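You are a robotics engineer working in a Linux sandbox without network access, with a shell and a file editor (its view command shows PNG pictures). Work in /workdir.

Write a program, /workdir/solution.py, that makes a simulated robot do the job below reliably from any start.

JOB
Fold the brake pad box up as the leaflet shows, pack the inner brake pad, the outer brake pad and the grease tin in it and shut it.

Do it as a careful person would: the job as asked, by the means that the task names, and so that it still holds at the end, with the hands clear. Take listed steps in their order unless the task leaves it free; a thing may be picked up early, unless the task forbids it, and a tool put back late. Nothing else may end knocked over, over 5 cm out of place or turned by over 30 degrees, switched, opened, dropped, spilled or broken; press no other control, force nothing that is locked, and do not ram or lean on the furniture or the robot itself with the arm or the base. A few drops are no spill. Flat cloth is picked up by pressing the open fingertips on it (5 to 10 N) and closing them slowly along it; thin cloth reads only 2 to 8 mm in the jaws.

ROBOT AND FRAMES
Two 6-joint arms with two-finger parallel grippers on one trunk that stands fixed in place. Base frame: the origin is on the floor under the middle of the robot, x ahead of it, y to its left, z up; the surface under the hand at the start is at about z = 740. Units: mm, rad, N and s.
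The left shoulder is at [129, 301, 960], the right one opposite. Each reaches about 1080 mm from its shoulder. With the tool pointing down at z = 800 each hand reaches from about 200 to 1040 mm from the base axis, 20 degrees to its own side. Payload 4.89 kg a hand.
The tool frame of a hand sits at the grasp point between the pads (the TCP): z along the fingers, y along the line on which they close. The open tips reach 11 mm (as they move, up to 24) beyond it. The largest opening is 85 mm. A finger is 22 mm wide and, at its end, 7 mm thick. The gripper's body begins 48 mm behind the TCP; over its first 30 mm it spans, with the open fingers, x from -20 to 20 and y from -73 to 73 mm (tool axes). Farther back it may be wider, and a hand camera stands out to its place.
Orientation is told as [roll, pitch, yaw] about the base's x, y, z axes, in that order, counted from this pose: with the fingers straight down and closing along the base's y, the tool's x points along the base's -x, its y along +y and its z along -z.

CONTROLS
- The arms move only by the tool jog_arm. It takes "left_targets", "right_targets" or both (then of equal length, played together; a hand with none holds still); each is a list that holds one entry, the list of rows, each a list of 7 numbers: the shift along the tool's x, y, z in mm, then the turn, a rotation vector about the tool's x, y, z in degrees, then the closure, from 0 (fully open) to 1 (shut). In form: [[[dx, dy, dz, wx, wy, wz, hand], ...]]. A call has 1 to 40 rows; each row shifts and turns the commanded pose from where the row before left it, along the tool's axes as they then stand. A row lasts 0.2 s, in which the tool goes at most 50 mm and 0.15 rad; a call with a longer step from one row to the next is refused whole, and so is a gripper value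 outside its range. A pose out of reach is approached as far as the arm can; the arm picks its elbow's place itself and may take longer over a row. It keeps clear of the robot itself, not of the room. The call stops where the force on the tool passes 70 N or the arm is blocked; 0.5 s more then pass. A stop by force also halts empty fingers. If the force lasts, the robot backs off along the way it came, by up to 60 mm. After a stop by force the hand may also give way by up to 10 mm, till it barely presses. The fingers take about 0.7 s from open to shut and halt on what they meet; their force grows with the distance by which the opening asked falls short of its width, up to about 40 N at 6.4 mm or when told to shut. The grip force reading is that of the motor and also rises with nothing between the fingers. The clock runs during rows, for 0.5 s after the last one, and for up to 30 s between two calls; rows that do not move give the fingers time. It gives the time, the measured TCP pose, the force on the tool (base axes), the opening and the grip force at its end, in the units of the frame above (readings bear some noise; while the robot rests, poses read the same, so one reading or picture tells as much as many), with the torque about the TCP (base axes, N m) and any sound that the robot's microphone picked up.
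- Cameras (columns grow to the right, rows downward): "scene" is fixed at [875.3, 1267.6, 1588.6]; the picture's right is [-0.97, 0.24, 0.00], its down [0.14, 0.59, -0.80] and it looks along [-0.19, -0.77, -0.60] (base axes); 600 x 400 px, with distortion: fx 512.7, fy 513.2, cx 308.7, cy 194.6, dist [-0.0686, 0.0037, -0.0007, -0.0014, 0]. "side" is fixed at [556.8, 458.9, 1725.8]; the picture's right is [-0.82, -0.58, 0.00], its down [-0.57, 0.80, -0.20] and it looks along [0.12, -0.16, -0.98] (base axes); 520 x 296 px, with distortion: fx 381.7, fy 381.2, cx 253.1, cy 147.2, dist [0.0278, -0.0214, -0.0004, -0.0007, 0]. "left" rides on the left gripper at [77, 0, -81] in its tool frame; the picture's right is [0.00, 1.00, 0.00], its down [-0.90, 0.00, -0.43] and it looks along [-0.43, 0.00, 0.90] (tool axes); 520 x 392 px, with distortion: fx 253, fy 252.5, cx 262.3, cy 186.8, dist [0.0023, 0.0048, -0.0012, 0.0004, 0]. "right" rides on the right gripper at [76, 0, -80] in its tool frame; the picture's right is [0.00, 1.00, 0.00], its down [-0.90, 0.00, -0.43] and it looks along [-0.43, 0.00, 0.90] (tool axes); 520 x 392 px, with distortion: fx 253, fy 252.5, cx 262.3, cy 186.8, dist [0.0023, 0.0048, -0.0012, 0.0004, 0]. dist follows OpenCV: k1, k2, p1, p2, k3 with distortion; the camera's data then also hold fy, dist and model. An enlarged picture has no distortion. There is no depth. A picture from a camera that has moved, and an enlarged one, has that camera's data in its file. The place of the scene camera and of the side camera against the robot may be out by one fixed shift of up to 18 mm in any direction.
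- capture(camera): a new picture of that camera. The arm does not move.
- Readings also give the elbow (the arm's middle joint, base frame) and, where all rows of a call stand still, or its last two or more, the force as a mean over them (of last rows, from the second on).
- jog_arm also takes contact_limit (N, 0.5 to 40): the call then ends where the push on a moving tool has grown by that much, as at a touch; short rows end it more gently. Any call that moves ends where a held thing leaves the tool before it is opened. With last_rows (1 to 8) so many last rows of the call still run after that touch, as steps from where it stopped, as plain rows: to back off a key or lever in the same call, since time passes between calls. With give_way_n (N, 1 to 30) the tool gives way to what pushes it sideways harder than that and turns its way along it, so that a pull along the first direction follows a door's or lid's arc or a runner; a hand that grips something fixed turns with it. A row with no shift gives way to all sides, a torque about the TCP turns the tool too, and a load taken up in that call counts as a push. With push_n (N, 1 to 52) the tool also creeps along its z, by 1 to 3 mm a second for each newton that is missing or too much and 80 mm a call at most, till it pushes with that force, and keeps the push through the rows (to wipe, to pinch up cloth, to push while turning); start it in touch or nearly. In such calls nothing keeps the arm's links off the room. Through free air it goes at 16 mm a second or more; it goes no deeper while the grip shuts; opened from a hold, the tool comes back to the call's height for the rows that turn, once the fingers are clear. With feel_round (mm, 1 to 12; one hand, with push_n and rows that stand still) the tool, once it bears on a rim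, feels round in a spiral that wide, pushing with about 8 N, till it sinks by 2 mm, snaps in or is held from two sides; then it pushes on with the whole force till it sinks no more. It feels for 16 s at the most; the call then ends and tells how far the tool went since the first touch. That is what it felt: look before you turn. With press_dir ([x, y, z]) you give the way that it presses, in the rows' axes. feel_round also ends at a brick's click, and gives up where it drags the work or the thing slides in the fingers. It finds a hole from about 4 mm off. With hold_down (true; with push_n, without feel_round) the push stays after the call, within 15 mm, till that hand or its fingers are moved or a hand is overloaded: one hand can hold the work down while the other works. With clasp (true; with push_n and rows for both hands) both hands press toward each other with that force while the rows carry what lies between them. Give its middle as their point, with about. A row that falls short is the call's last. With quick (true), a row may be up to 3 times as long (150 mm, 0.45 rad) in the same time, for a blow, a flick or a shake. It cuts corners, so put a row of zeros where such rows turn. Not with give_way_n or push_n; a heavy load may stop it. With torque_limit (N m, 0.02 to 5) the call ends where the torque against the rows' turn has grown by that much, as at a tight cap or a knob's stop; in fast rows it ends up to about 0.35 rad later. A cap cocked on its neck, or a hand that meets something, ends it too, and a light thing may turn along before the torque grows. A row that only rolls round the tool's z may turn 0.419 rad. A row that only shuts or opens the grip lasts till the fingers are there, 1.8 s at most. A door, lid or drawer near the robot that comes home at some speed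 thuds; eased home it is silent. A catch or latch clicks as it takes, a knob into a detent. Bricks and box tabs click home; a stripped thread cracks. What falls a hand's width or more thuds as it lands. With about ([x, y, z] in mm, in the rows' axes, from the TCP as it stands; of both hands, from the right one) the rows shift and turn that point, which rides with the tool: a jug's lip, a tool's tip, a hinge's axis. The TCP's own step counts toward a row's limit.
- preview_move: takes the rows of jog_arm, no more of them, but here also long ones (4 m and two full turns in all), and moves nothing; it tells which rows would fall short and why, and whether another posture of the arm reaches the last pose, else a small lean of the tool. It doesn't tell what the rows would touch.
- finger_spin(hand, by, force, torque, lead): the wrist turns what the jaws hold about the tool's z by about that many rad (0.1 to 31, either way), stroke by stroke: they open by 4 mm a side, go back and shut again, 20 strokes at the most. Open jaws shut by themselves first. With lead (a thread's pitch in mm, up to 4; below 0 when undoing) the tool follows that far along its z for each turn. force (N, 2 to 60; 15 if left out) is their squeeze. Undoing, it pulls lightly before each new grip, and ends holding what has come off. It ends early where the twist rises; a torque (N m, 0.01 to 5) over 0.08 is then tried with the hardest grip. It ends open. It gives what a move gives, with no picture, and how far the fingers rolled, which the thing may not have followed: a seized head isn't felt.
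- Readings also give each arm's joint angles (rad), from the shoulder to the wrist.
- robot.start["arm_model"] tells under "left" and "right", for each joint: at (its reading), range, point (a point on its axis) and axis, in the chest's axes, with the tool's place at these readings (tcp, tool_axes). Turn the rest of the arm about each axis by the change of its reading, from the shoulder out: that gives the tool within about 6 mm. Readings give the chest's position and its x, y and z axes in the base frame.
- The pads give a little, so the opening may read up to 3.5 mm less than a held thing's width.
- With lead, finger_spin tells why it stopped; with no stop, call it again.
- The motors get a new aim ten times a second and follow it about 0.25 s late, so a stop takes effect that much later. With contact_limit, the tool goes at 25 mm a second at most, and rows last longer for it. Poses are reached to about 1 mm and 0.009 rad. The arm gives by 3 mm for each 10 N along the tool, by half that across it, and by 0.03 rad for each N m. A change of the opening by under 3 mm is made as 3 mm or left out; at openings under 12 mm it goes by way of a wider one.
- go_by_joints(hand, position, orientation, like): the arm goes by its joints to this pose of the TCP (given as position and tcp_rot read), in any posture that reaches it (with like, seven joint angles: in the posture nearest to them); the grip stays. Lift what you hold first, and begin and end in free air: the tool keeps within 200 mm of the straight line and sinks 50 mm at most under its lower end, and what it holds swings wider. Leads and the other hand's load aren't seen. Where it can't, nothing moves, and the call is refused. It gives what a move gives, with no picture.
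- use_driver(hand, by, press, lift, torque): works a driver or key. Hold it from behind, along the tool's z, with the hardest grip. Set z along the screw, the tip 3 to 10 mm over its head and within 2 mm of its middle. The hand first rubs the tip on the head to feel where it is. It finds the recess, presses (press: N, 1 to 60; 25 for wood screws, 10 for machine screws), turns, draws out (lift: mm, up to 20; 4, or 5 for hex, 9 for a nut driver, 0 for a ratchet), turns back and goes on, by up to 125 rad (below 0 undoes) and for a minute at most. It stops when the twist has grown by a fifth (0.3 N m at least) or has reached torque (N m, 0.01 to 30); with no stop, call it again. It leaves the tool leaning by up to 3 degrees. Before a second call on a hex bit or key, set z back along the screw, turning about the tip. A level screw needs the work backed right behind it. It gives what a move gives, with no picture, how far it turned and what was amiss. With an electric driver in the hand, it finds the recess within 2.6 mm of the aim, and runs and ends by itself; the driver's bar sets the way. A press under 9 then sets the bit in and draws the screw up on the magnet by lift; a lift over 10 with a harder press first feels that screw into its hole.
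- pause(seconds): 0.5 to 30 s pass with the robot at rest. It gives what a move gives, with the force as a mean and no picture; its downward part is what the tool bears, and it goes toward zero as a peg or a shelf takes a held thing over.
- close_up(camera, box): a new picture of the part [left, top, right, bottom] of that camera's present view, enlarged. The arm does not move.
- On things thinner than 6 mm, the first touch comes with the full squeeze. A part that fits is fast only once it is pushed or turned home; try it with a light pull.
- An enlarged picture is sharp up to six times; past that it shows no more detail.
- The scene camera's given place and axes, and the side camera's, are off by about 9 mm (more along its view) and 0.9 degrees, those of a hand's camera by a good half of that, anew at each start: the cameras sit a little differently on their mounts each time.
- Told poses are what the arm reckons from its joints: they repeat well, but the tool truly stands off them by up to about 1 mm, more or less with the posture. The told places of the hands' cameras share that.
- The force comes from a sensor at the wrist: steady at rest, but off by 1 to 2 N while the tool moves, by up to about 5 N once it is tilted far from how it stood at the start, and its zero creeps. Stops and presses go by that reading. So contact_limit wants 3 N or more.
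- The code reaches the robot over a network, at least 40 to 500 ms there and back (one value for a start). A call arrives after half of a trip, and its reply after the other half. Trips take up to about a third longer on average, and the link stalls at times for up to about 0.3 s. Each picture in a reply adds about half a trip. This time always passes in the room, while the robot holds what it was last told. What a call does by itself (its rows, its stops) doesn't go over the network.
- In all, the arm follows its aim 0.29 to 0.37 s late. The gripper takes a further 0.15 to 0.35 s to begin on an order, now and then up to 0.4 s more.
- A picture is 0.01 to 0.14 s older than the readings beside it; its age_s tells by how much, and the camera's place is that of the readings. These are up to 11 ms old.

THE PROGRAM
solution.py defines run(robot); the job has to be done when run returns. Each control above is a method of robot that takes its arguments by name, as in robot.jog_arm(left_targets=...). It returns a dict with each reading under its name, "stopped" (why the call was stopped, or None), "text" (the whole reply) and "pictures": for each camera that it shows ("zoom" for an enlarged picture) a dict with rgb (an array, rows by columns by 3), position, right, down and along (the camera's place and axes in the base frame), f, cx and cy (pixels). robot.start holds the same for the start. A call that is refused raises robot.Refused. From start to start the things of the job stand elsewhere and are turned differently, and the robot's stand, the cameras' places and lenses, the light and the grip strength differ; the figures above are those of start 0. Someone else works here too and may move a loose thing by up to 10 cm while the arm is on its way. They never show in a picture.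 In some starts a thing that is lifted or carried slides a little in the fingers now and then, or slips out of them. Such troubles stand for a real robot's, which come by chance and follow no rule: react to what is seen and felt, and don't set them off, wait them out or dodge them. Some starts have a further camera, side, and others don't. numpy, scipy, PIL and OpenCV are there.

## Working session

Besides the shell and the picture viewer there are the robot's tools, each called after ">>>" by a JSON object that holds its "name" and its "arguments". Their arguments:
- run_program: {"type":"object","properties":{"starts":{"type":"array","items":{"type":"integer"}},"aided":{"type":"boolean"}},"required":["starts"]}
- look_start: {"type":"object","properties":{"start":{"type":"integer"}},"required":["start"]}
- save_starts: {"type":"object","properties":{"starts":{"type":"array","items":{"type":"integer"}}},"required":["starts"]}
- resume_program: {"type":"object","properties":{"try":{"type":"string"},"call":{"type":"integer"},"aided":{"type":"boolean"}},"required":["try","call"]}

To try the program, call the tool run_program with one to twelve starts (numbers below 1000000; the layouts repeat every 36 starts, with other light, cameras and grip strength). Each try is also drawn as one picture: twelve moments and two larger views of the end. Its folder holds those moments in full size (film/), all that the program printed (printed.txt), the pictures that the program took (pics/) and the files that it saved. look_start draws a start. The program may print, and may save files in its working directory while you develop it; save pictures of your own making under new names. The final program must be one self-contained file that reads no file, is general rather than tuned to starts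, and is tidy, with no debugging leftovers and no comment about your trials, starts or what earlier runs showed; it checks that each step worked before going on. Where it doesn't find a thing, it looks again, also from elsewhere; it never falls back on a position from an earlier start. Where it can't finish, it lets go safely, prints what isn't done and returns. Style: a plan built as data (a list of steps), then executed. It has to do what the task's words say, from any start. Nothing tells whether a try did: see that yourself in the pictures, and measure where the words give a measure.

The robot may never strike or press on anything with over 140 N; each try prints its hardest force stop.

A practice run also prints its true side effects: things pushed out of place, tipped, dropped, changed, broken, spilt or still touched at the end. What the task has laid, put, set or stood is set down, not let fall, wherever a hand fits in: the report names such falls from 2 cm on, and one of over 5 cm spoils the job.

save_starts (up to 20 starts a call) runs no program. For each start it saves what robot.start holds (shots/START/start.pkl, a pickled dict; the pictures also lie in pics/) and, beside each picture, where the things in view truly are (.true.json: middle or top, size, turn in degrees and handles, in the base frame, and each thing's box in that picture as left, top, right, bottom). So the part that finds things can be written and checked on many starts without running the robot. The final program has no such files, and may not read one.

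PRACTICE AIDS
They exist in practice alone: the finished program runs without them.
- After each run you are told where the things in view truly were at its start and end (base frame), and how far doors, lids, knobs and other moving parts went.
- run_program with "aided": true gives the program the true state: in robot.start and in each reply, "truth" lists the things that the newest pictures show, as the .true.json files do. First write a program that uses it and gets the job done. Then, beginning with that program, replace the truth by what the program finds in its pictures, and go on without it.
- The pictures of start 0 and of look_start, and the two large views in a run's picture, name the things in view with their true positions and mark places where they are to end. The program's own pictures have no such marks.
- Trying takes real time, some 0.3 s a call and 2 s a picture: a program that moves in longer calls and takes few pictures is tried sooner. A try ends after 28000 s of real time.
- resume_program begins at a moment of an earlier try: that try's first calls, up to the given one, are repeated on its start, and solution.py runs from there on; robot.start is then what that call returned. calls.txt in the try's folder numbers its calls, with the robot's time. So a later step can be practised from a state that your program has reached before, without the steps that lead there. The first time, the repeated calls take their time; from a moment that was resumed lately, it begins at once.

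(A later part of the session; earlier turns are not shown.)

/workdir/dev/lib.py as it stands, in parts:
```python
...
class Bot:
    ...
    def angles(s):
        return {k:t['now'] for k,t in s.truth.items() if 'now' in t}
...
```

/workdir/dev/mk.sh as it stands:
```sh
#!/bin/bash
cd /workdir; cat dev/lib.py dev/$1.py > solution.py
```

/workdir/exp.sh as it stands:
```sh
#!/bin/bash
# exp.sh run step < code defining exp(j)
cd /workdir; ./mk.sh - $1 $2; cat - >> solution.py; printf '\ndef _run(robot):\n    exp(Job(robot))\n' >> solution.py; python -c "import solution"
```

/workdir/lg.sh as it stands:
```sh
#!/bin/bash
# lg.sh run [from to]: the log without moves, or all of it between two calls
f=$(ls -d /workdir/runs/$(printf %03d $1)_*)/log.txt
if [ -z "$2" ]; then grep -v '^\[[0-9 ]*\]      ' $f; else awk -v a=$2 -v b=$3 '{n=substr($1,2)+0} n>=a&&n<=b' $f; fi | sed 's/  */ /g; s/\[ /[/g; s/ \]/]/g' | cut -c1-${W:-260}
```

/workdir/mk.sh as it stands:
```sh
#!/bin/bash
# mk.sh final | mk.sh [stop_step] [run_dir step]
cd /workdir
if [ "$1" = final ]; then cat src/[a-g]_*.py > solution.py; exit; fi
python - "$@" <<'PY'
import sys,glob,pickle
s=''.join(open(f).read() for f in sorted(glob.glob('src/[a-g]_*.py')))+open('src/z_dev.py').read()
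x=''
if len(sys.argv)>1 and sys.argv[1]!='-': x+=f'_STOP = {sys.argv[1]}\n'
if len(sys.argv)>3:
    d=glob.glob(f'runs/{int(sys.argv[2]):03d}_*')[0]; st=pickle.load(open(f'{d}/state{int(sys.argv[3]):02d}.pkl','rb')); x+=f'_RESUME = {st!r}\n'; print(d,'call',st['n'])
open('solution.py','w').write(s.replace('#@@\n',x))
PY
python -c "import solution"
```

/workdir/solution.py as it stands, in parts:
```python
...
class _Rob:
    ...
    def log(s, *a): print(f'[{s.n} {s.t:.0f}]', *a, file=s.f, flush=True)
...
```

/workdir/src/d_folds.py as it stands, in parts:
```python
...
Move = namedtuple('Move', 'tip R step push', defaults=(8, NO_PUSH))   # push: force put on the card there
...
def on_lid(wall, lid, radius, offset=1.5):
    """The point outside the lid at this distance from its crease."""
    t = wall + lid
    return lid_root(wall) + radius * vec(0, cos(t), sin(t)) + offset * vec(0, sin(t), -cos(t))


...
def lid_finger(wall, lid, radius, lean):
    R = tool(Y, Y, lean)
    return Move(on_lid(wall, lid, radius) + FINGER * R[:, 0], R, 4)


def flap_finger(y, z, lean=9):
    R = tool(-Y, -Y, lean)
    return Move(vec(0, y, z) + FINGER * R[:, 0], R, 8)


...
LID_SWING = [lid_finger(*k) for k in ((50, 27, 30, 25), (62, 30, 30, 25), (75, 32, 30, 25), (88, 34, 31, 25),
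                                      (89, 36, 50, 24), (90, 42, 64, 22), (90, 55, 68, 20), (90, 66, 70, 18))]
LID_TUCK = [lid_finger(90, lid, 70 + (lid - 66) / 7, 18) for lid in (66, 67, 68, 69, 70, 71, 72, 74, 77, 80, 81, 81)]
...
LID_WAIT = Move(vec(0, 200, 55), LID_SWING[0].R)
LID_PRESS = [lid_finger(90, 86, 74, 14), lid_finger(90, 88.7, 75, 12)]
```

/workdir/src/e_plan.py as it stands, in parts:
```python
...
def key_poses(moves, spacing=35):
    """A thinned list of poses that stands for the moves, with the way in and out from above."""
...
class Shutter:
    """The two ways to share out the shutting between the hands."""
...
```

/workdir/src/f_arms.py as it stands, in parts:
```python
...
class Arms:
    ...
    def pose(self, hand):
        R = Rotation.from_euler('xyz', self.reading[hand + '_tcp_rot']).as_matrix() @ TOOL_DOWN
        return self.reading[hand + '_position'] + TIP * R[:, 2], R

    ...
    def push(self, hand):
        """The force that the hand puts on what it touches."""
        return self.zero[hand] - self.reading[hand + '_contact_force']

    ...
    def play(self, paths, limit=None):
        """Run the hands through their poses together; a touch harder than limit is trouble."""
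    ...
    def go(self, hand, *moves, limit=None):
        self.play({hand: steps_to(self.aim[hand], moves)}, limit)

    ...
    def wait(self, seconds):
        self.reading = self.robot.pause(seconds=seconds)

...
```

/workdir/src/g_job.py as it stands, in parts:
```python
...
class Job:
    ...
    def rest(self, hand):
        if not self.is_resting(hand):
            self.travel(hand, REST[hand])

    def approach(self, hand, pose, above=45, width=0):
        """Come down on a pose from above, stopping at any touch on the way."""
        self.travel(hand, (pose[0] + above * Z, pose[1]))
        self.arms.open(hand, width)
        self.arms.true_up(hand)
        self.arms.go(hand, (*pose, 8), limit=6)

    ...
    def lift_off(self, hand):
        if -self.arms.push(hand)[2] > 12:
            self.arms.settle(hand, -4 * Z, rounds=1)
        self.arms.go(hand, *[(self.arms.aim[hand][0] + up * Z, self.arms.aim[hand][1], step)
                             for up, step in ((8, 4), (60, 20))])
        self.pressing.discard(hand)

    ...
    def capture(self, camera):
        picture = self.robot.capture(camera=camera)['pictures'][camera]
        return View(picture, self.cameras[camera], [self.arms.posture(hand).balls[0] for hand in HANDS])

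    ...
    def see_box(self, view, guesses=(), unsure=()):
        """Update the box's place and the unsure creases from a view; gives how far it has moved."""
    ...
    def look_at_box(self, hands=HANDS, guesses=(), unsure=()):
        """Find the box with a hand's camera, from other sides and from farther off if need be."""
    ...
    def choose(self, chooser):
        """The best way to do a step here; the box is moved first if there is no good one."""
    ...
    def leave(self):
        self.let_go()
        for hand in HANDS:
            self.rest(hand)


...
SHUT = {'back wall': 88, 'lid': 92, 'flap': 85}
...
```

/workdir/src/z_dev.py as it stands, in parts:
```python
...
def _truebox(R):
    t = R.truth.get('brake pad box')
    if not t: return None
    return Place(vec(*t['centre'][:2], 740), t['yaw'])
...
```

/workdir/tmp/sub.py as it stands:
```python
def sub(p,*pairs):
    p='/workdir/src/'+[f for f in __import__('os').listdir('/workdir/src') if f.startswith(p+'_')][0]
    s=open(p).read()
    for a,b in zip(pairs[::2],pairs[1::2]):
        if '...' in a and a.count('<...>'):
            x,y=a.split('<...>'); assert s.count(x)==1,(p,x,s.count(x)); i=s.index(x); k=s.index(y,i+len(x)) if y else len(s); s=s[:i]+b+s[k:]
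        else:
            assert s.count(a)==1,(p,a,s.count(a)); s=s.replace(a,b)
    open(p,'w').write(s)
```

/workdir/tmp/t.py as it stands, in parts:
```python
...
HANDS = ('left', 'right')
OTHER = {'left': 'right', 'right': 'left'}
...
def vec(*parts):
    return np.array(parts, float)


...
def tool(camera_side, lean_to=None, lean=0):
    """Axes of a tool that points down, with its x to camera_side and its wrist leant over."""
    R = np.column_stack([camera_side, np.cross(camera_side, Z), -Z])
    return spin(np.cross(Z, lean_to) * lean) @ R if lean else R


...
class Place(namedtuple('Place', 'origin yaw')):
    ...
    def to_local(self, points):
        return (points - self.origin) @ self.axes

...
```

View /workdir/runs/057_start4/film.png

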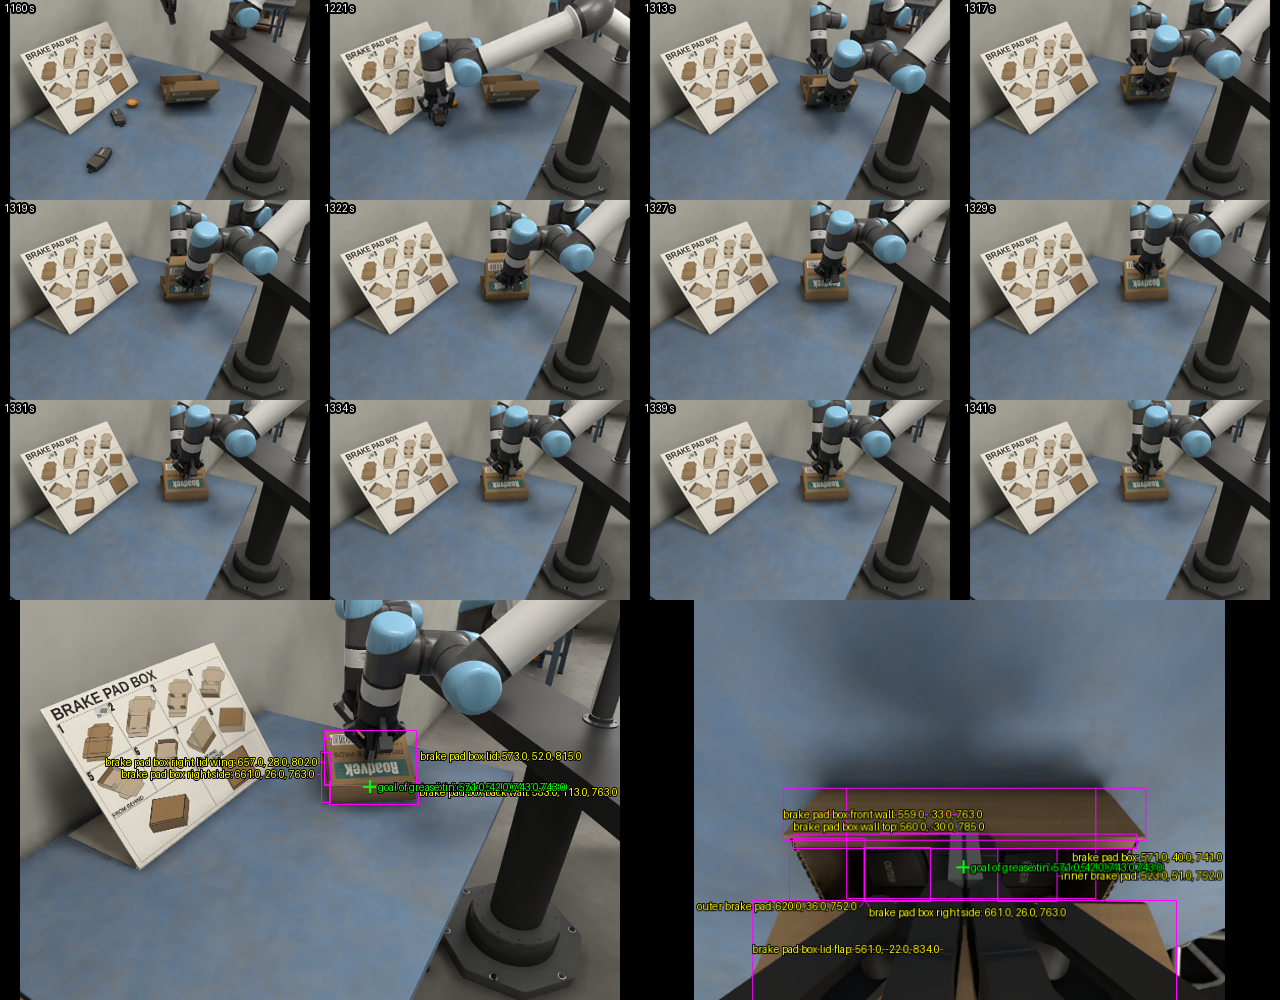

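```bash
cd /workdir; tail -22 runs/057_start4/solution.py; tail -12 runs/057_start4/calls.txt | cut -c1-400; cat dev/e28.py; cat runs/048_start23/printed.txt | cut -c1-250 | tail -40
```

```text
    except Exception: R.log(_tb.format_exc()); print(_tb.format_exc()[-900:])
    R.log('END cpu', round(_time.process_time()))
def ang(j,tag,*hs):
    j.robot.capture(camera='scene'); f=set(j.robot.fresh); j.robot.capture(camera='side'); f|=j.robot.fresh; j.robot.capture(camera=hs[1]); f|=j.robot.fresh; B=j.room.box; t=_truebox(j.robot)
    print(tag,[(k,j.robot.truth[k]['now']) for k in ('back wall','lid','flap','left wing','right wing') if k in f],B.to_local(t.origin)[:2],*[(B.to_local(j.arms.pose(h)[0])[1:].round(1).tolist(),(j.arms.push(h)@B.axes)[1:].round(1).tolist()) for h in hs])
def exp(j):
    room, arms = j.room, j.arms
    j.look_at_box(); swinger, = j.choose(Shutter()); tucker = OTHER[swinger]; j.rest(swinger)
    j.approach(tucker, room.box.pose(FLAP_WAIT[:2])); j.pressing.add(tucker)
    j.approach(swinger, room.box.pose(LID_WAIT[:2]), above=20); j.pressing.add(swinger); j.see_box(j.capture(tucker))
    def path(moves): return [room.box.pose(move[:3]) for move in moves]
    near = lid_finger(min(room.angles['back wall'], 48) - 8, 20, 30, 25)._replace(step=10)
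    arms.go(tucker, *path(BACKSTOP))
    for i,m in enumerate([near] + LID_SWING): arms.go(swinger, *path([m]), limit=10); ang(j,f's{i}',swinger,tucker)
    arms.go(tucker, *path(FLAP_REACH)); ang(j,'reach',swinger,tucker)
    for i in range(0,12,2):
        arms.play({swinger: [move[:2] for move in path(LID_TUCK[i:i+2])], tucker: [move[:2] for move in path(FLAP_TUCK[i:i+2])]}, 9); ang(j,f't{i}',swinger,tucker)
    arms.go(tucker, *path([flap_finger(-130, 70)])); arms.go(swinger, *path(LID_PRESS)); ang(j,'press',swinger,tucker); arms.wait(6); j.lift_off(swinger); ang(j,'end',swinger,tucker)
    j.pressing.clear(); j.leave(); arms.wait(10); ang(j,'end',swinger,tucker)

def _run(robot):
    exp(Job(robot))
542 1333.5 s capture
543 1333.7 s capture
544 1334.0 s capture
545 1337.0 s jog_arm
546 1337.2 s capture
547 1337.4 s capture
548 1337.6 s capture
549 1339.0 s jog_arm
550 1339.2 s capture
551 1339.4 s capture
552 1339.6 s capture
553 1341.1 s jog_arm
def run(robot):
    b=Job(robot); b.locate(); h='right'; o='left'
    R=down(-Y,-Y,9); P=lambda y,z:b.at(A(0,y,z)+R[:,0]*11,R)
    b.travel(o,P(-115,60),zsafe=900); b.cmd[o]=b.pose(o); b.go(o,P(-115,60),step=3); b.log('stop',o)
    b.travel(h,corner(b,190,60,25),zsafe=1000); b.cmd[h]=b.pose(h)
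    b.go(h,onlid(b,40,20,30,25),step=10); b.log('pre',h); b.fa(LID)
    for seg in (((50,27,30,25),(62,30,30,25),(75,32,30,25),(88,34,31,25)),((89,36,50,24),(90,42,64,22)),((90,55,68,20),),((90,66,70,18),)):
        b.go(h,*[onlid(b,*s) for s in seg],step=4); b.log(f'{seg[-1]}',h); b.fa(LID)
    b.go(o,P(-92,66),step=6); print('resume',b.last['t']); b.fa(LID)
    ph=[onlid(b,90,be,r,l) for be,r,l in ((66,70,18),(67,70,18),(68,70.2,18),(69,70.4,18),(70,70.6,18),(71,70.8,18),(72,71,18),(74,71.2,18),(77,71.5,18),(80,72,18),(81,72,18),(81,72,18))]
    po=[P(y,z) for y,z in ((-86,66),(-80,62),(-75,58),(-70,54),(-66,51),(-63,49),(-61.5,48.5),(-61,48.5),(-61,48.5),(-61,48.5),(-70,49),(-90,52))]
    b.play({h:ph,o:po}); b.log('tucked',h,o); b.fa(LID)
    b.go(o,P(-130,70),step=10)
    for s in ((90,86,74,14),(90,91,76,10),(90,94,78,10)):
        b.go(h,onlid(b,*s),step=3); b.log(f'{s}',h); b.fa(LID)
    b.r.pause(seconds=6); b.go(h,(b.cmd[h][0]+Z*70,None),step=4); b.fa(LID); b.r.pause(seconds=10); b.fa(LID); b.park('left'); b.park('right'); b.fa(LID); b.view('v2',at=(0,0,40),span=160)
cmd restored
    box [ 634.7 -118.2] 94.9 tilt 0 {'L lid wing': 98, 'lid flap': 57, 'lid': 27, 'L back ear': 87, 'L side': 90, 'R lid wing': 99, 'back wall': 48, 'L front ear': 90, 'R side': 91, 'wall top': 90}
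stop | l tip [  -0.  -126.3   56.9] F [ 0.3 -0.3 -0.2] w 0.0  
pre | r tip [  0.7 133.   50.5] F [1.2 0.1 2.9] w 0.0  
      [98.5, 99.1, 57.4, 32.1, 46.2, None, None, 86.8, 87.3] [ 635.  -118.3]
(88, 34, 31, 25) | r tip [ 1.4 70.4 66.9] F [0.1 0.1 0.4] w 0.0  
      [98.5, 99.1, 57.4, 34.6, 87.2, None, None, 89.4, 89.4] [ 635.  -118.3]
(90, 42, 64, 22) | r tip [ 1.4 42.5 89.1] F [0.8 0.4 0.5] w 0.0  
      [98.5, 99.1, 57.3, 41.0, 90.5, None, None, 89.9, 89.9] [ 635.  -118.3]
(90, 55, 68, 20) | r tip [ 1.5 28.6 82.2] F [0.4 0.2 1.6] w 0.0  
      [98.5, 99.1, 57.3, 53.4, 90.6, None, None, 90.0, 90.0] [ 635.  -118.3]
(90, 66, 70, 18) | r tip [ 1.4 20.6 71.7] F [-0.5  0.2  1.7] w 0.0  
      [98.5, 99.1, 57.3, 64.7, 90.6, None, None, 90.0, 90.0] [ 635.  -118.3]
resume 748.9
      [98.5, 99.1, 57.3, 64.7, 90.6, None, None, 90.0, 90.0] [ 635.  -118.3]
tucked | r tip [ 2.  13.5 55.1] F [0.1 0.9 3.2] w 0.0 | l tip [  -0.9 -101.7   49.5] F [ 0.   0.  -0.7] w 0.0  
      [98.5, 99.1, 95.3, 82.4, 90.6, None, None, 90.0, 90.0] [ 635. -118.]
(90, 86, 74, 14) | r tip [ 1.3 10.7 49.5] F [1.2 0.5 2.9] w 0.0  
      [98.5, 99.1, 91.6, 88.4, 90.3, None, 90.9, 89.7, 89.7] [ 634.9 -118. ]
(90, 91, 76, 10) | r tip [ 1.8  8.4 44.7] F [-0.5  1.   4.8] w 0.0  
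      [98.5, 99.1, 84.6, 95.0, 87.7, 90.5, 90.9, 89.4, 89.4] [ 635. -118.]
(90, 94, 78, 10) | r tip [ 1.6  6.5 44.6] F [-0.1  1.7 12.6] w 0.0  
      [98.5, 99.1, None, 92.2, 90.5, 90.5, 90.9, 89.9, 89.9] [ 635. -118.]
      [98.5, 99.1, None, 95.4, 87.3, None, 90.9, 89.4, 89.4] [ 634.9 -118. ]
      [98.5, 99.1, None, 95.4, 87.3, None, 90.9, 89.4, 89.4] [ 634.9 -118. ]
  short left 455.7 right_elbow: [234.8, -359.0, 1342.9]
left joints allow a turn about the tool's z of: [0.349, -5.585]
chest position: [-0.0, -0.1, 959.9]
chest axes: [[1.0, 0.0, 0.0], [0.0, 1.0, 0.0], [0.0, 0.0, 1.0]]
      [98.5, 99.1, None, 95.4, 87.3, 90.5, 90.9, None, 89.4] [ 635. -118.]
```

```bash
cd /workdir/tmp; cat > e.py <<'EOF'
from sub import sub
sub('d', "LID_TUCK = [<...>LID_WAIT =", '''LID_TUCK = [lid_finger(90, lid, 70 + (lid - 66) / 7, 18)
            for lid in (66, 66, 66, 66, 66, 66, 66, 66, 67, 68.5, 70, 71.5, 73, 75, 77, 79, 80.5, 81, 81)]
FLAP_TUCK = [flap_finger(*k) for k in (
    (-84, 80), (-81, 76), (-79, 71.5), (-76.5, 67), (-73.5, 62.5), (-70, 58.5), (-66, 55), (-63, 52), (-61.5, 50),
    (-61, 49), (-61, 49), (-61, 49), (-61, 49), (-61, 49), (-61, 49), (-61, 49), (-62.5, 49), (-70, 49.5), (-90, 52))]
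FLAP_WAIT = flap_finger(-118, 62)
BACKSTOP = [flap_finger(-98, 28, 26), flap_finger(-77, 26, 26)]
FLAP_REACH = [flap_finger(-102, 30, 26), flap_finger(-104, 80), flap_finger(-90, 82)]
''', "(-12.5, 25, 3), (-12.5, 25, 3)", "(-14.5, 25, 3), (-14.5, 25, 3)", "R, 110, 26)", "R, 115, 26)")
EOF
python e.py; cd ..; ./exp.sh 56 16 <<'EOF'
def ang(j,tag,*hs):
    j.robot.capture(camera='scene'); f=set(j.robot.fresh); j.robot.capture(camera='side'); f|=j.robot.fresh; j.robot.capture(camera=hs[1]); f|=j.robot.fresh; B=j.room.box; t=_truebox(j.robot)
    j.robot.log(tag,[(k[0]+k[-1],j.robot.truth[k]['now']) for k in ('back wall','lid','flap','left wing','right wing') if k in f],B.to_local(t.origin)[:2],*[(B.to_local(j.arms.pose(h)[0])[1:].round(1).tolist(),(j.arms.push(h)@B.axes)[1:].round(1).tolist()) for h in hs])
def exp(j):
    room, arms = j.room, j.arms
    j.look_at_box(); swinger, = j.choose(Shutter()); tucker = OTHER[swinger]; j.rest(swinger)
    j.approach(tucker, room.box.pose(FLAP_WAIT[:2])); j.pressing.add(tucker)
    j.approach(swinger, room.box.pose(LID_WAIT[:2]), above=20); j.pressing.add(swinger); j.see_box(j.capture(tucker))
    def path(moves): return [room.box.pose(move[:3]) for move in moves]
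    near = lid_finger(min(room.angles['back wall'], 48) - 8, 20, 30, 25)._replace(step=10)
    arms.go(tucker, *path(BACKSTOP))
    arms.go(swinger, *path([near] + LID_SWING), limit=10)
    arms.go(tucker, *path(FLAP_REACH)); ang(j,'reach',swinger,tucker)
    for i in range(0,19,2):
        arms.play({swinger: [move[:2] for move in path(LID_TUCK[i:i+2])], tucker: [move[:2] for move in path(FLAP_TUCK[i:i+2])]}, 20); ang(j,f't{i}',swinger,tucker)
    arms.go(tucker, *path([flap_finger(-130, 70)])); arms.go(swinger, *path(LID_PRESS), limit=8); ang(j,'press',swinger,tucker); arms.wait(6); j.lift_off(swinger); ang(j,'end',swinger,tucker)
    j.pressing.clear(); before, room.angles = room.angles, {**room.angles, **SHUT}
    j.look_at_box(guesses=[before], unsure=SHUT)
    j.leave(); arms.wait(10); ang(j,'end',swinger,tucker)
EOF
```

```text
runs/056_start4 call 496
```

>>> {"name": "resume_program", "arguments": {"try": "056_start4", "call": 496, "aided": true}}

```text
start 4: the program ran to its end; ended at 1381 s after 76 calls; force stops 0; side effects: none; picture: runs/058_start4/film.png
truly, at the start (base frame, mm): brake pad box middle [597.0, 137.0, 741.0], turned -7.0 degrees; inner brake pad middle [951.0, 353.0, 749.0], turned 51.0 degrees; brake pad box inside top [597.0, 138.0, 743.0], turned -7.0 degrees; outer brake pad middle [870.0, 158.0, 749.0], turned 98.0 degrees; grease tin middle [806.0, 88.0, 749.0], turned 138.0 degrees; brake pad box inner wall middle [578.0, -7.0, 741.0], turned to 0.0 degrees (shut 90.0, open 0.0); brake pad box wall top middle [581.0, 17.0, 741.0], turned to -0.0 degrees (shut 90.0, open 0.0); brake pad box front wall middle [585.0, 42.0, 741.0], turned to -0.0 degrees (shut 90.0, open 0.0); brake pad box right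 front ear middle [696.0, 25.0, 741.0], turned to -0.0 degrees (shut 90.0, open 0.0); brake pad box left lid wing middle [519.0, 338.0, 741.0], turned to 0.0 degrees (shut 90.0, open 0.0); brake pad box left front ear middle [472.0, 54.0, 741.0], turned to -0.0 degrees (shut 90.0, open 0.0); brake pad box lid flap middle [632.0, 407.0, 741.0], turned to 0.0 degrees (shut 90.0, open 0.0); brake pad box lid middle [621.0, 321.0, 741.0], turned to 0.0 degrees (shut 90.0, open 0.0); brake pad box right side middle [709.0, 122.0, 741.0], turned to 0.0 degrees (shut 90.0, open 0.0); brake pad box left back ear middle [497.0, 246.0, 741.0], turned to 0.0 degrees (shut 90.0, open 0.0); brake pad box back wall middle [609.0, 232.0, 741.0], turned to -0.0 degrees (shut 90.0, open 0.0)
truly, at the end (base frame, mm): brake pad box middle [571.0, 40.0, 741.0], turned -9.0 degrees; inner brake pad middle [523.0, 51.0, 752.0], turned 81.0 degrees; brake pad box inside top [571.0, 42.0, 743.0], turned -9.0 degrees; outer brake pad middle [620.0, 36.0, 752.0], turned 81.0 degrees; grease tin middle [571.0, 44.0, 752.0], turned 128.0 degrees
truly, parts that move: brake pad box inner wall turns from 90 (shut) to 0 (open) degrees: 0 at the start, 0 to 89.9 on the way, 89.9 at the end; brake pad box wall top turns from 90 (shut) to 0 (open) degrees: -0 at the start, -0 to 89.1 on the way, 89.1 at the end; brake pad box front wall turns from 90 (shut) to 0 (open) degrees: -0 at the start, -0 to 89.4 on the way, 89.3 at the end; brake pad box right front ear turns from 90 (shut) to 0 (open) degrees: -0 at the start, -0 to 89.6 on the way, 89.6 at the end; brake pad box left lid wing turns from 90 (shut) to 0 (open) degrees: 0 at the start, 0 to 90.1 on the way, 90.1 at the end; brake pad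 box left front ear turns from 90 (shut) to 0 (open) degrees: -0 at the start, -0 to -0 on the way, -0 at the end; brake pad box lid flap turns from 90 (shut) to 0 (open) degrees: 0 at the start, 0 to 98.6 on the way, 85.7 at the end; brake pad box lid turns from 90 (shut) to 0 (open) degrees: 0 at the start, 0 to 93.8 on the way, 93.8 at the end
```

```bash
cd /workdir; ./lg.sh 58; ./lg.sh 53 | grep see | cut -c1-250 | tail -14
```

```text
[499 1289] see share 0.97 moved 0.6 box [571.1 44.1] 350.6 err [-1. 0.9] -0.4 | fw=90/89 wt=57/89 iw=90/90 bw=24/31 lid=26/18 flap=48/48 ls=95 lfe=90 lbe=90/90 lw=92/90 rs=91/91 rfe=83/90? rbe=90/87 rw=89/88
[507 1307] see share 0.87 moved 2.0 box [571.4 42.3] 350.7 err [-0.5 -0.8] -0.3 | fw=90/89 wt=57/89 iw=90/90 bw=24/31 lid=26/18 flap=48/48 ls=95/92 lfe=90 lbe=90/90 lw=92/90 rs=91/91? rfe=83/90? rbe=90/87 rw=89/88
[514 1326] reach [('bl', 90.6), ('ld', 63.6), ('fp', 49.4), ('lg', 90.1), ('rg', 88.5)] [-0. -2.3] ([20.6, 71.9], [-1.5, -1.4]) ([-101.4, 80.4], [0.3, -0.1])
[518 1328] t0 [('bl', 90.4), ('ld', 63.6), ('fp', 51.3), ('lg', 90.1), ('rg', 88.5)] [-0. -2.3] ([20.5, 72.1], [-2.2, -1.8]) ([-92.4, 74.2], [1.3, -0.2])
[522 1330] t2 [('bl', 90.4), ('ld', 63.9), ('fp', 65.8), ('lg', 90.1), ('rg', 88.5)] [-0. -2.3] ([20.5, 72.0], [-2.4, -1.5]) ([-87.6, 65.9], [1.8, -0.9])
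[526 1332] t4 [('bl', 88.7), ('ld', 66.2), ('fp', 78.2), ('lg', 90.1), ('rg', 88.5)] [-0. -2.3] ([20.5, 71.8], [-2.6, -1.0]) ([-81.3, 57.8], [1.9, -0.7])
[530 1334] t6 [('bl', 83.9), ('ld', 71.8), ('fp', 85.1), ('lg', 90.1), ('rg', 88.5)] [-0. -2.3] ([20.5, 72.0], [-2.4, -1.2]) ([-74.4, 50.7], [2.2, -1.0])
[534 1336] t8 [('bl', 84.8), ('ld', 71.9), ('fp', 89.5), ('lg', 90.1), ('rg', 88.5)] [-0. -2.3] ([19.4, 70.5], [-4.7, -5.0]) ([-73.1, 47.3], [3.9, -0.2])
[538 1337] t10 [('bl', 85.6), ('ld', 72.6), ('fp', 92.0), ('lg', 90.1), ('rg', 88.5)] [-0. -2.3] ([18.0, 68.9], [-5.2, -8.4]) ([-73.5, 46.5], [4.3, -0.3])
[542 1339] t12 [('bl', 86.4), ('ld', 75.4), ('fp', 98.0), ('lg', 90.1), ('rg', 88.5)] [-0. -2.3] ([16.0, 64.7], [-5.3, -7.8]) ([-73.4, 46.8], [3.6, -0.3])
[546 1341] t14 [('bl', 86.4), ('ld', 80.8), ('fp', 98.6), ('lg', 90.1), ('rg', 88.5)] [-0. -2.3] ([14.6, 59.8], [-4.9, -6.0]) ([-73.3, 47.4], [3.6, -0.1])
[550 1343] t16 [('bl', 87.4), ('ld', 84.1), ('fp', 91.9), ('lg', 90.1), ('rg', 88.5)] [-0. -2.3] ([13.0, 56.1], [-2.4, -4.5]) ([-80.6, 48.3], [-0.4, 0.0])
[554 1345] t18 [('bl', 87.3), ('ld', 84.4), ('fp', 91.7), ('lg', 90.1), ('rg', 88.5)] [-0. -2.3] ([13.0, 55.9], [-2.3, -4.3]) ([-101.0, 50.9], [-0.8, 0.0])
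[559 1349] press [('bl', 87.4), ('ld', 93.3), ('fp', 86.2), ('lg', 90.1), ('rg', 88.5)] [-0. -2.3] ([9.2, 46.8], [-2.5, -2.4]) ([-140.9, 68.7], [-0.4, 0.6])
[564 1358] end [('bl', 87.1), ('ld', 93.8), ('fp', 85.7), ('lg', 90.1), ('rg', 88.5)] [-0. -2.3] ([9.0, 105.8], [-0.5, 0.8]) ([-140.9, 68.7], [-0.1, 0.2])
[567 1365] see share 0.98 moved 3.1 box [569.3 40.9] 350.4 err [-1.8 0.6] -0.6 | fw=90/89 wt=57/89 iw=90/90 bw=88/87 lid=87/94 flap=85/86 ls=95/92 lfe=90 lbe=90/89 lw=92/90 rs=91/91 rfe=83/90? rbe=90/89? rw=89/88
[572 1380] end [] [1.8 -0.6] ([371.4, 339.3], [-0.5, 0.4]) ([-436.8, 338.1], [-0.7, -0.1])
[572 1380] END cpu 2
[290 789] see share 0.99 moved 1.2 box [561.6 37.8] 350.8 err [-0.5 0.7] -0.2 | fw=90/89 wt=64/89 iw=90/90 ls=95/92 lfe=88/90 lbe=89/90 lw=94/90 rs=92/91 rfe=88/90 rbe=89/87
[298 806] see share 0.99 moved 0.8 box [561.4 37.4] 350.6 err [-0.7 0.3] -0.4 | fw=92/89? wt=63/89? iw=90/90 ls=95/92 lfe=88/90 lbe=89/90 lw=94/90 rs=91/91 rfe=85/90? rbe=89/87
[317 862] see share 0.99 moved 2.6 box [563.2 38.9] 350.7 err [-1. 0.8] -0.3 | fw=91/89 wt=62/89 iw=90/90 ls=93/92 lfe=88/90? lbe=89/90 lw=93/90? rs=92/91 rfe=82/90 rbe=90/87 rw=90/88
[324 878] see share 1.00 moved 1.1 box [563.7 38.6] 350.5 err [-0.4 0.5] -0.5 | fw=92/89? wt=62/89 iw=90/90 ls=96/92 lfe=88/90? lbe=89/90 lw=93/90 rs=91/91 rfe=82/90? rbe=90/87 rw=87/88
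[340 921] see share 0.99 moved 3.2 box [565.1 41.1] 350.6 err [-1. 1.] -0.4 | fw=90/89 wt=61/89 iw=90/90 flap=-1/0? ls=95/92 lfe=88/90 lbe=89/90 lw=94/90 rs=92/91 rfe=82/90 rbe=90/87 rw=90/88?
[348 935] see share 0.99 moved 1.9 box [565.3 39.6] 350.5 err [-0.6 -0.5] -0.5 | fw=94/89? wt=61/89 iw=90/90 flap=4/0 ls=96/92 lfe=88/90? lbe=89/90 lw=94/90 rs=92/91 rfe=83/90? rbe=90/87 rw=87/88
[365 979] see share 0.99 moved 3.4 box [567.2 42.] 350.6 err [-0.9 0.9] -0.4 | fw=90/89 wt=60/89 iw=90/90 flap=-0/1? ls=95/92 lfe=81/90 lbe=90/90 lw=94/90 rs=92/91 rfe=82/90 rbe=90/87 rw=90/88?
[373 994] see share 1.00 moved 1.9 box [567.2 40.4] 350.4 err [-0.7 -0.7] -0.6 | fw=93/89? wt=60/89 iw=90/90 flap=5/1 ls=96/92 lfe=81/90? lbe=90/90 lw=94/90 rs=92/91 rfe=83/90? rbe=90/87 rw=87/88
[388 1036] see share 0.99 moved 4.0 box [568.8 43.7] 350.6 err [-0.4 1.6] -0.4 | fw=90/89 wt=59/89 iw=90/90 flap=53/47? ls=95/92 lfe=81/90 lbe=90/90 lw=94/90 rs=92/91 rfe=82/90 rbe=91/87 rw=90/88?
[396 1053] see share 1.00 moved 1.2 box [569.4 43.] 350.7 err [-0.6 -0.] -0.3 | fw=91/89 wt=59/89 iw=90/90 flap=49/47? ls=93/92 lfe=81/90 lbe=90/90 lw=93/90? rs=94/91 rfe=82/90 rbe=91/87 rw=90/88?
[412 1096] see share 0.98 moved 2.0 box [570.6 44.5] 350.8 err [-1.7 1.3] -0.2 | fw=90/89 wt=58/89 iw=90/90 lid=15/16 flap=52/48? ls=93/92 lfe=90/90? lbe=90/90 lw=93/90? rs=92/91 rfe=82/90 rbe=91/87 rw=90/88
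[420 1116] see share 0.97 moved 1.2 box [571.4 44.9] 350.9 err [-0.9 1.8] -0.1 | fw=90/89 wt=58/89 iw=90/90 lid=15/16 flap=51/48? ls=94/92 lfe=90/90 lbe=90/90 lw=91/90? rs=97/91 rfe=86/90 rbe=90/87 rw=91/88?
[435 1160] see share 0.98 moved 2.4 box [572.1 43.3] 350.6 err [0.1 0.3] -0.4 | fw=90/89 wt=57/89 iw=90/90 bw=24/31 lid=26/19 flap=48/48 ls=95/92? lfe=90/90? lbe=90/90? lw=92/90 rs=91/91 rfe=83/90 rbe=90/87 rw=89/88
[447 1188] see share 0.88 moved 2.7 box [569.8 42.6] 350.5 err [-2.1 -0.7] -0.5 | fw=91/89 wt=46/89 iw=87/90 bw=28/31 lid=23/19 flap=45/48? ls=96/92? lfe=90/90 lbe=90/90? lw=96/90? rs=110/91 rfe=81/90 rbe=90/87 rw=89/88
```

View /workdir/runs/058_start4/film.png

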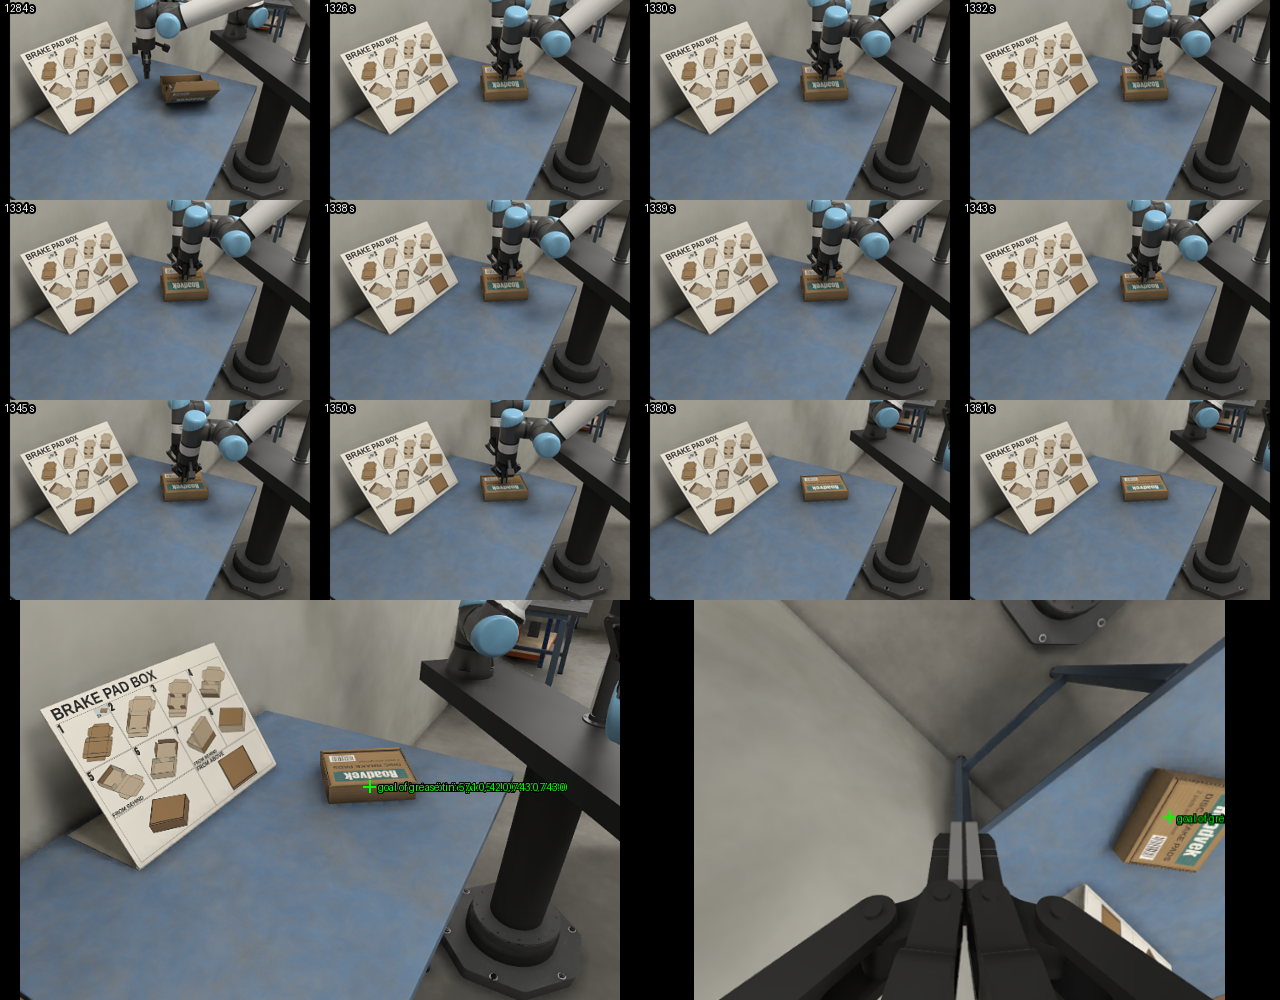

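```bash
cd /workdir/tmp; cat > e.py <<'EOF'
from sub import sub
sub('d', "LID_WAIT = Move(vec(0, 200, 55), LID_SWING[0].R)\n", "",
 "# Shutting: one finger", '''def lid_wait(wall, lid):
    """Where the finger that swings the lid comes down behind it."""
    return Move(vec(0, max(on_lid(wall, lid, 138)[1] + 10, 190), 50), tool(Y, Y, 25))


# Shutting: one finger''')
sub('e', "key_poses([LID_WAIT] + LID_SWING", "key_poses([lid_wait(30, 20)] + LID_SWING")
sub('g', "room.box.pose(LID_WAIT[:2])", "room.box.pose(lid_wait(room.angles['back wall'], room.angles['lid'])[:2])",
 "for move in path(FLAP_TUCK)]}, 9)", "for move in path(FLAP_TUCK)]}, 20)",
 "        arms.go(swinger, *path(LID_PRESS))\n", "        arms.go(swinger, *path(LID_PRESS), limit=8)\n",
 "self.look_at_box(guesses=[before], unsure=SHUT)", "self.look_at_box(guesses=[before], unsure=SHUT, slope=52)",
 "def look_at_box(self, hands=HANDS, guesses=(), unsure=()):", "def look_at_box(self, hands=HANDS, guesses=(), unsure=(), slope=0):",
 "- 22 * bool(unsure)) / 2", "- slope) / 2",
 "self.look_at_box([holder], [before], step.wanted)", "self.look_at_box([holder], [before], step.wanted, 22)",
 "self.look_at_box(unsure=unsure)", "self.look_at_box(unsure=unsure, slope=22 * bool(unsure))",
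 "{'flap': 57}, {'flap': (46, 80)}", "{'flap': 60}, {'flap': (44, 80)}",
 "{wing: 95}, {wing: (84, 115)}", "{wing: 93}, {wing: (84, 115)}")
EOF
python e.py; cd ..; cat tmp/two.sh; cat tmp/dry.py | head -80; ./mk.sh
```

```text
#!/bin/bash
cd /workdir; cat src/[a-$2]_*.py tmp/$1.py > tmp/t.py; export OMP_NUM_THREADS=1; (python tmp/t.py 0 > tmp/o0.txt 2>&1 & python tmp/t.py 1 > tmp/o1.txt 2>&1; wait); grep -hv '^[0-9]' tmp/o0.txt tmp/o1.txt; grep -h '^[0-9]' tmp/o0.txt tmp/o1.txt | sort -s -n -k1,1
import pickle,sys,time,traceback
sys.path.insert(0,'tmp'); from lay import L
np.set_printoptions(suppress=True,precision=0)
S={**pickle.load(open('tmp/scene0.pkl','rb')),**pickle.load(open('tmp/scene1.pkl','rb'))}
class Fake:
    class Refused(Exception): pass
    def __init__(s,st):
        s.start=st; s.r=dict(st,stopped=None); s.t=0; s.calls=0
        s.p={h:(np.array(st[h+'_position']),Rotation.from_euler('xyz',st[h+'_tcp_rot']).as_matrix()@TOOL_DOWN) for h in HANDS}
    def jog_arm(s,contact_limit=None,**kw):
        s.calls+=1; s.t+=.8
        for k,rows in kw.items():
            h=k[:-8]; p,R=s.p[h]; assert len(rows[0])<=40
            for r in rows[0]:
                r=np.array(r); assert np.linalg.norm(r[:3])<=50 and np.linalg.norm(r[3:6])<8.59,r
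                p,R=p+R@r[:3],R@spin(r[3:6]); s.t+=max(.2,np.linalg.norm(r[:3])/25*bool(contact_limit))/len(kw)
            s.p[h]=p,R; s.r[h+'_position']=list(p); s.r[h+'_tcp_rot']=Rotation.from_matrix(R@TOOL_DOWN).as_euler('xyz')
            s.r[h+'_grip_width']=max(45,85.2*(1-r[6]))
        return s.r
    def pause(s,seconds): s.t+=seconds; return s.r
class V:
    def __init__(s,p): s.position=p
class Dry(Job):
    def capture(s,h): s.pics+=1; t,R=s.arms.pose(h); return V(t+R@CAMERA_AT)
    def see_box(s,v,g=()): return 0
    def survey(s):
        b,tb,_,lf=S[s.n]; s.room.box,s.room.table,s.room.leaflet=Place(*b),Place(*tb),Place(*lf)
        for n in SOLIDS: s.room.things[n]=Place(vec(*L[s.n][n]['centre'][:2],740),L[s.n][n]['yaw'])
    def look_at_thing(s,name):
        m=s.room.things[name].origin; s.pics+=2; s.go_look(HANDS,m+raised([66*heading(t)[:2] for t in range(0,360,45)],0),220)
    def press_on(s,hand,pose,force):
        s.approach(hand,(pose[0]+6*Z,pose[1]),above=50); s.pressing.add(hand); s.arms.nudge(hand,-6*Z,4)
    def slide(s,c,places,f):
        s.log.append(f"{'box' if f==15 else 'pad' if f==9 else 'tin'}{''.join(h[0] for h in c)}:{np.linalg.norm(places[-1].origin-places[0].origin):.0f}/{places[-1].yaw-places[0].yaw:.0f}"); Job.slide(s,c,places,f)
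Arms.settle=lambda *a,**k: np.zeros(3)
Press=lambda *a: Dwell(a[3])
fit_outline=lambda views,place,angles,**k: Sighting(place,angles,1)
sight_thing=lambda v,s,p:(p,1)
ims=[]; ts=clearing; KO=np.zeros((1,3))
def clearing(room,name,keep_off):
    global KO; KO=keep_off; w=ts(room,name,keep_off); j.log.append(f'{name[0]}>{w[0][0]}{np.linalg.norm(w[1][0]-w[2][0]):.0f}'); return w
def draw(j):
    r=j.room; im=np.full((450,450,3),255,'u1'); px=lambda P:np.stack([(P[...,0]-150)/2.6,450-(P[...,1]+500)/2.6],-1).round().astype('i4')
    for p in px(KO): cv2.circle(im,tuple(map(int,p)),1,(200,220,255))
    cv2.polylines(im,[px(r.table.to_base(raised(TABLE_HALF*np.array([(-1,-1),(1,-1),(1,1),(-1,1)]),0))),px(r.leaflet.to_base(LEAFLET_CORNERS[[0,2,5,3]]))],True,(255,0,0))
    for p in px(r.card()): cv2.circle(im,tuple(map(int,p)),1,(0,100,200))
    for p in px(r.loose()): cv2.circle(im,tuple(map(int,p)),9,0)
    cv2.putText(im,str(j.n),(5,20),0,.6,0); ims.append(im); cv2.imwrite('tmp/a.png',np.hstack(ims))
for n in ([int(a) for a in sys.argv[2:]] or range(int(sys.argv[1]),36,2)):
    r=Fake(pickle.load(open(f'shots/{n}/start.pkl','rb'))); j=Dry(r); j.n=n; j.log=[]; j.pics=0; t0=time.time()
    for step in PLAN:
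        try: j.survey() if step is PLAN[0] else step.do(j)
        except Trouble as e:
            j.log.append(f'FAIL {step.name}: {e} @{[f.name for f in traceback.extract_tb(e.__traceback__)][1:]}'); draw(j); break
        j.done.append(step.name)
        if step is PLAN[1]: j.log.append(f"at {j.room.box.origin[:2]} {j.room.box.yaw:.0f} m{min(c.best(j.room,j.room.box)[0] for c in j.choosers()):.0f}")
    print(n,*j.log,f'| {r.t:.0f}s {r.calls}c {j.pics}p cpu {time.time()-t0:.0f}',flush=True)
```

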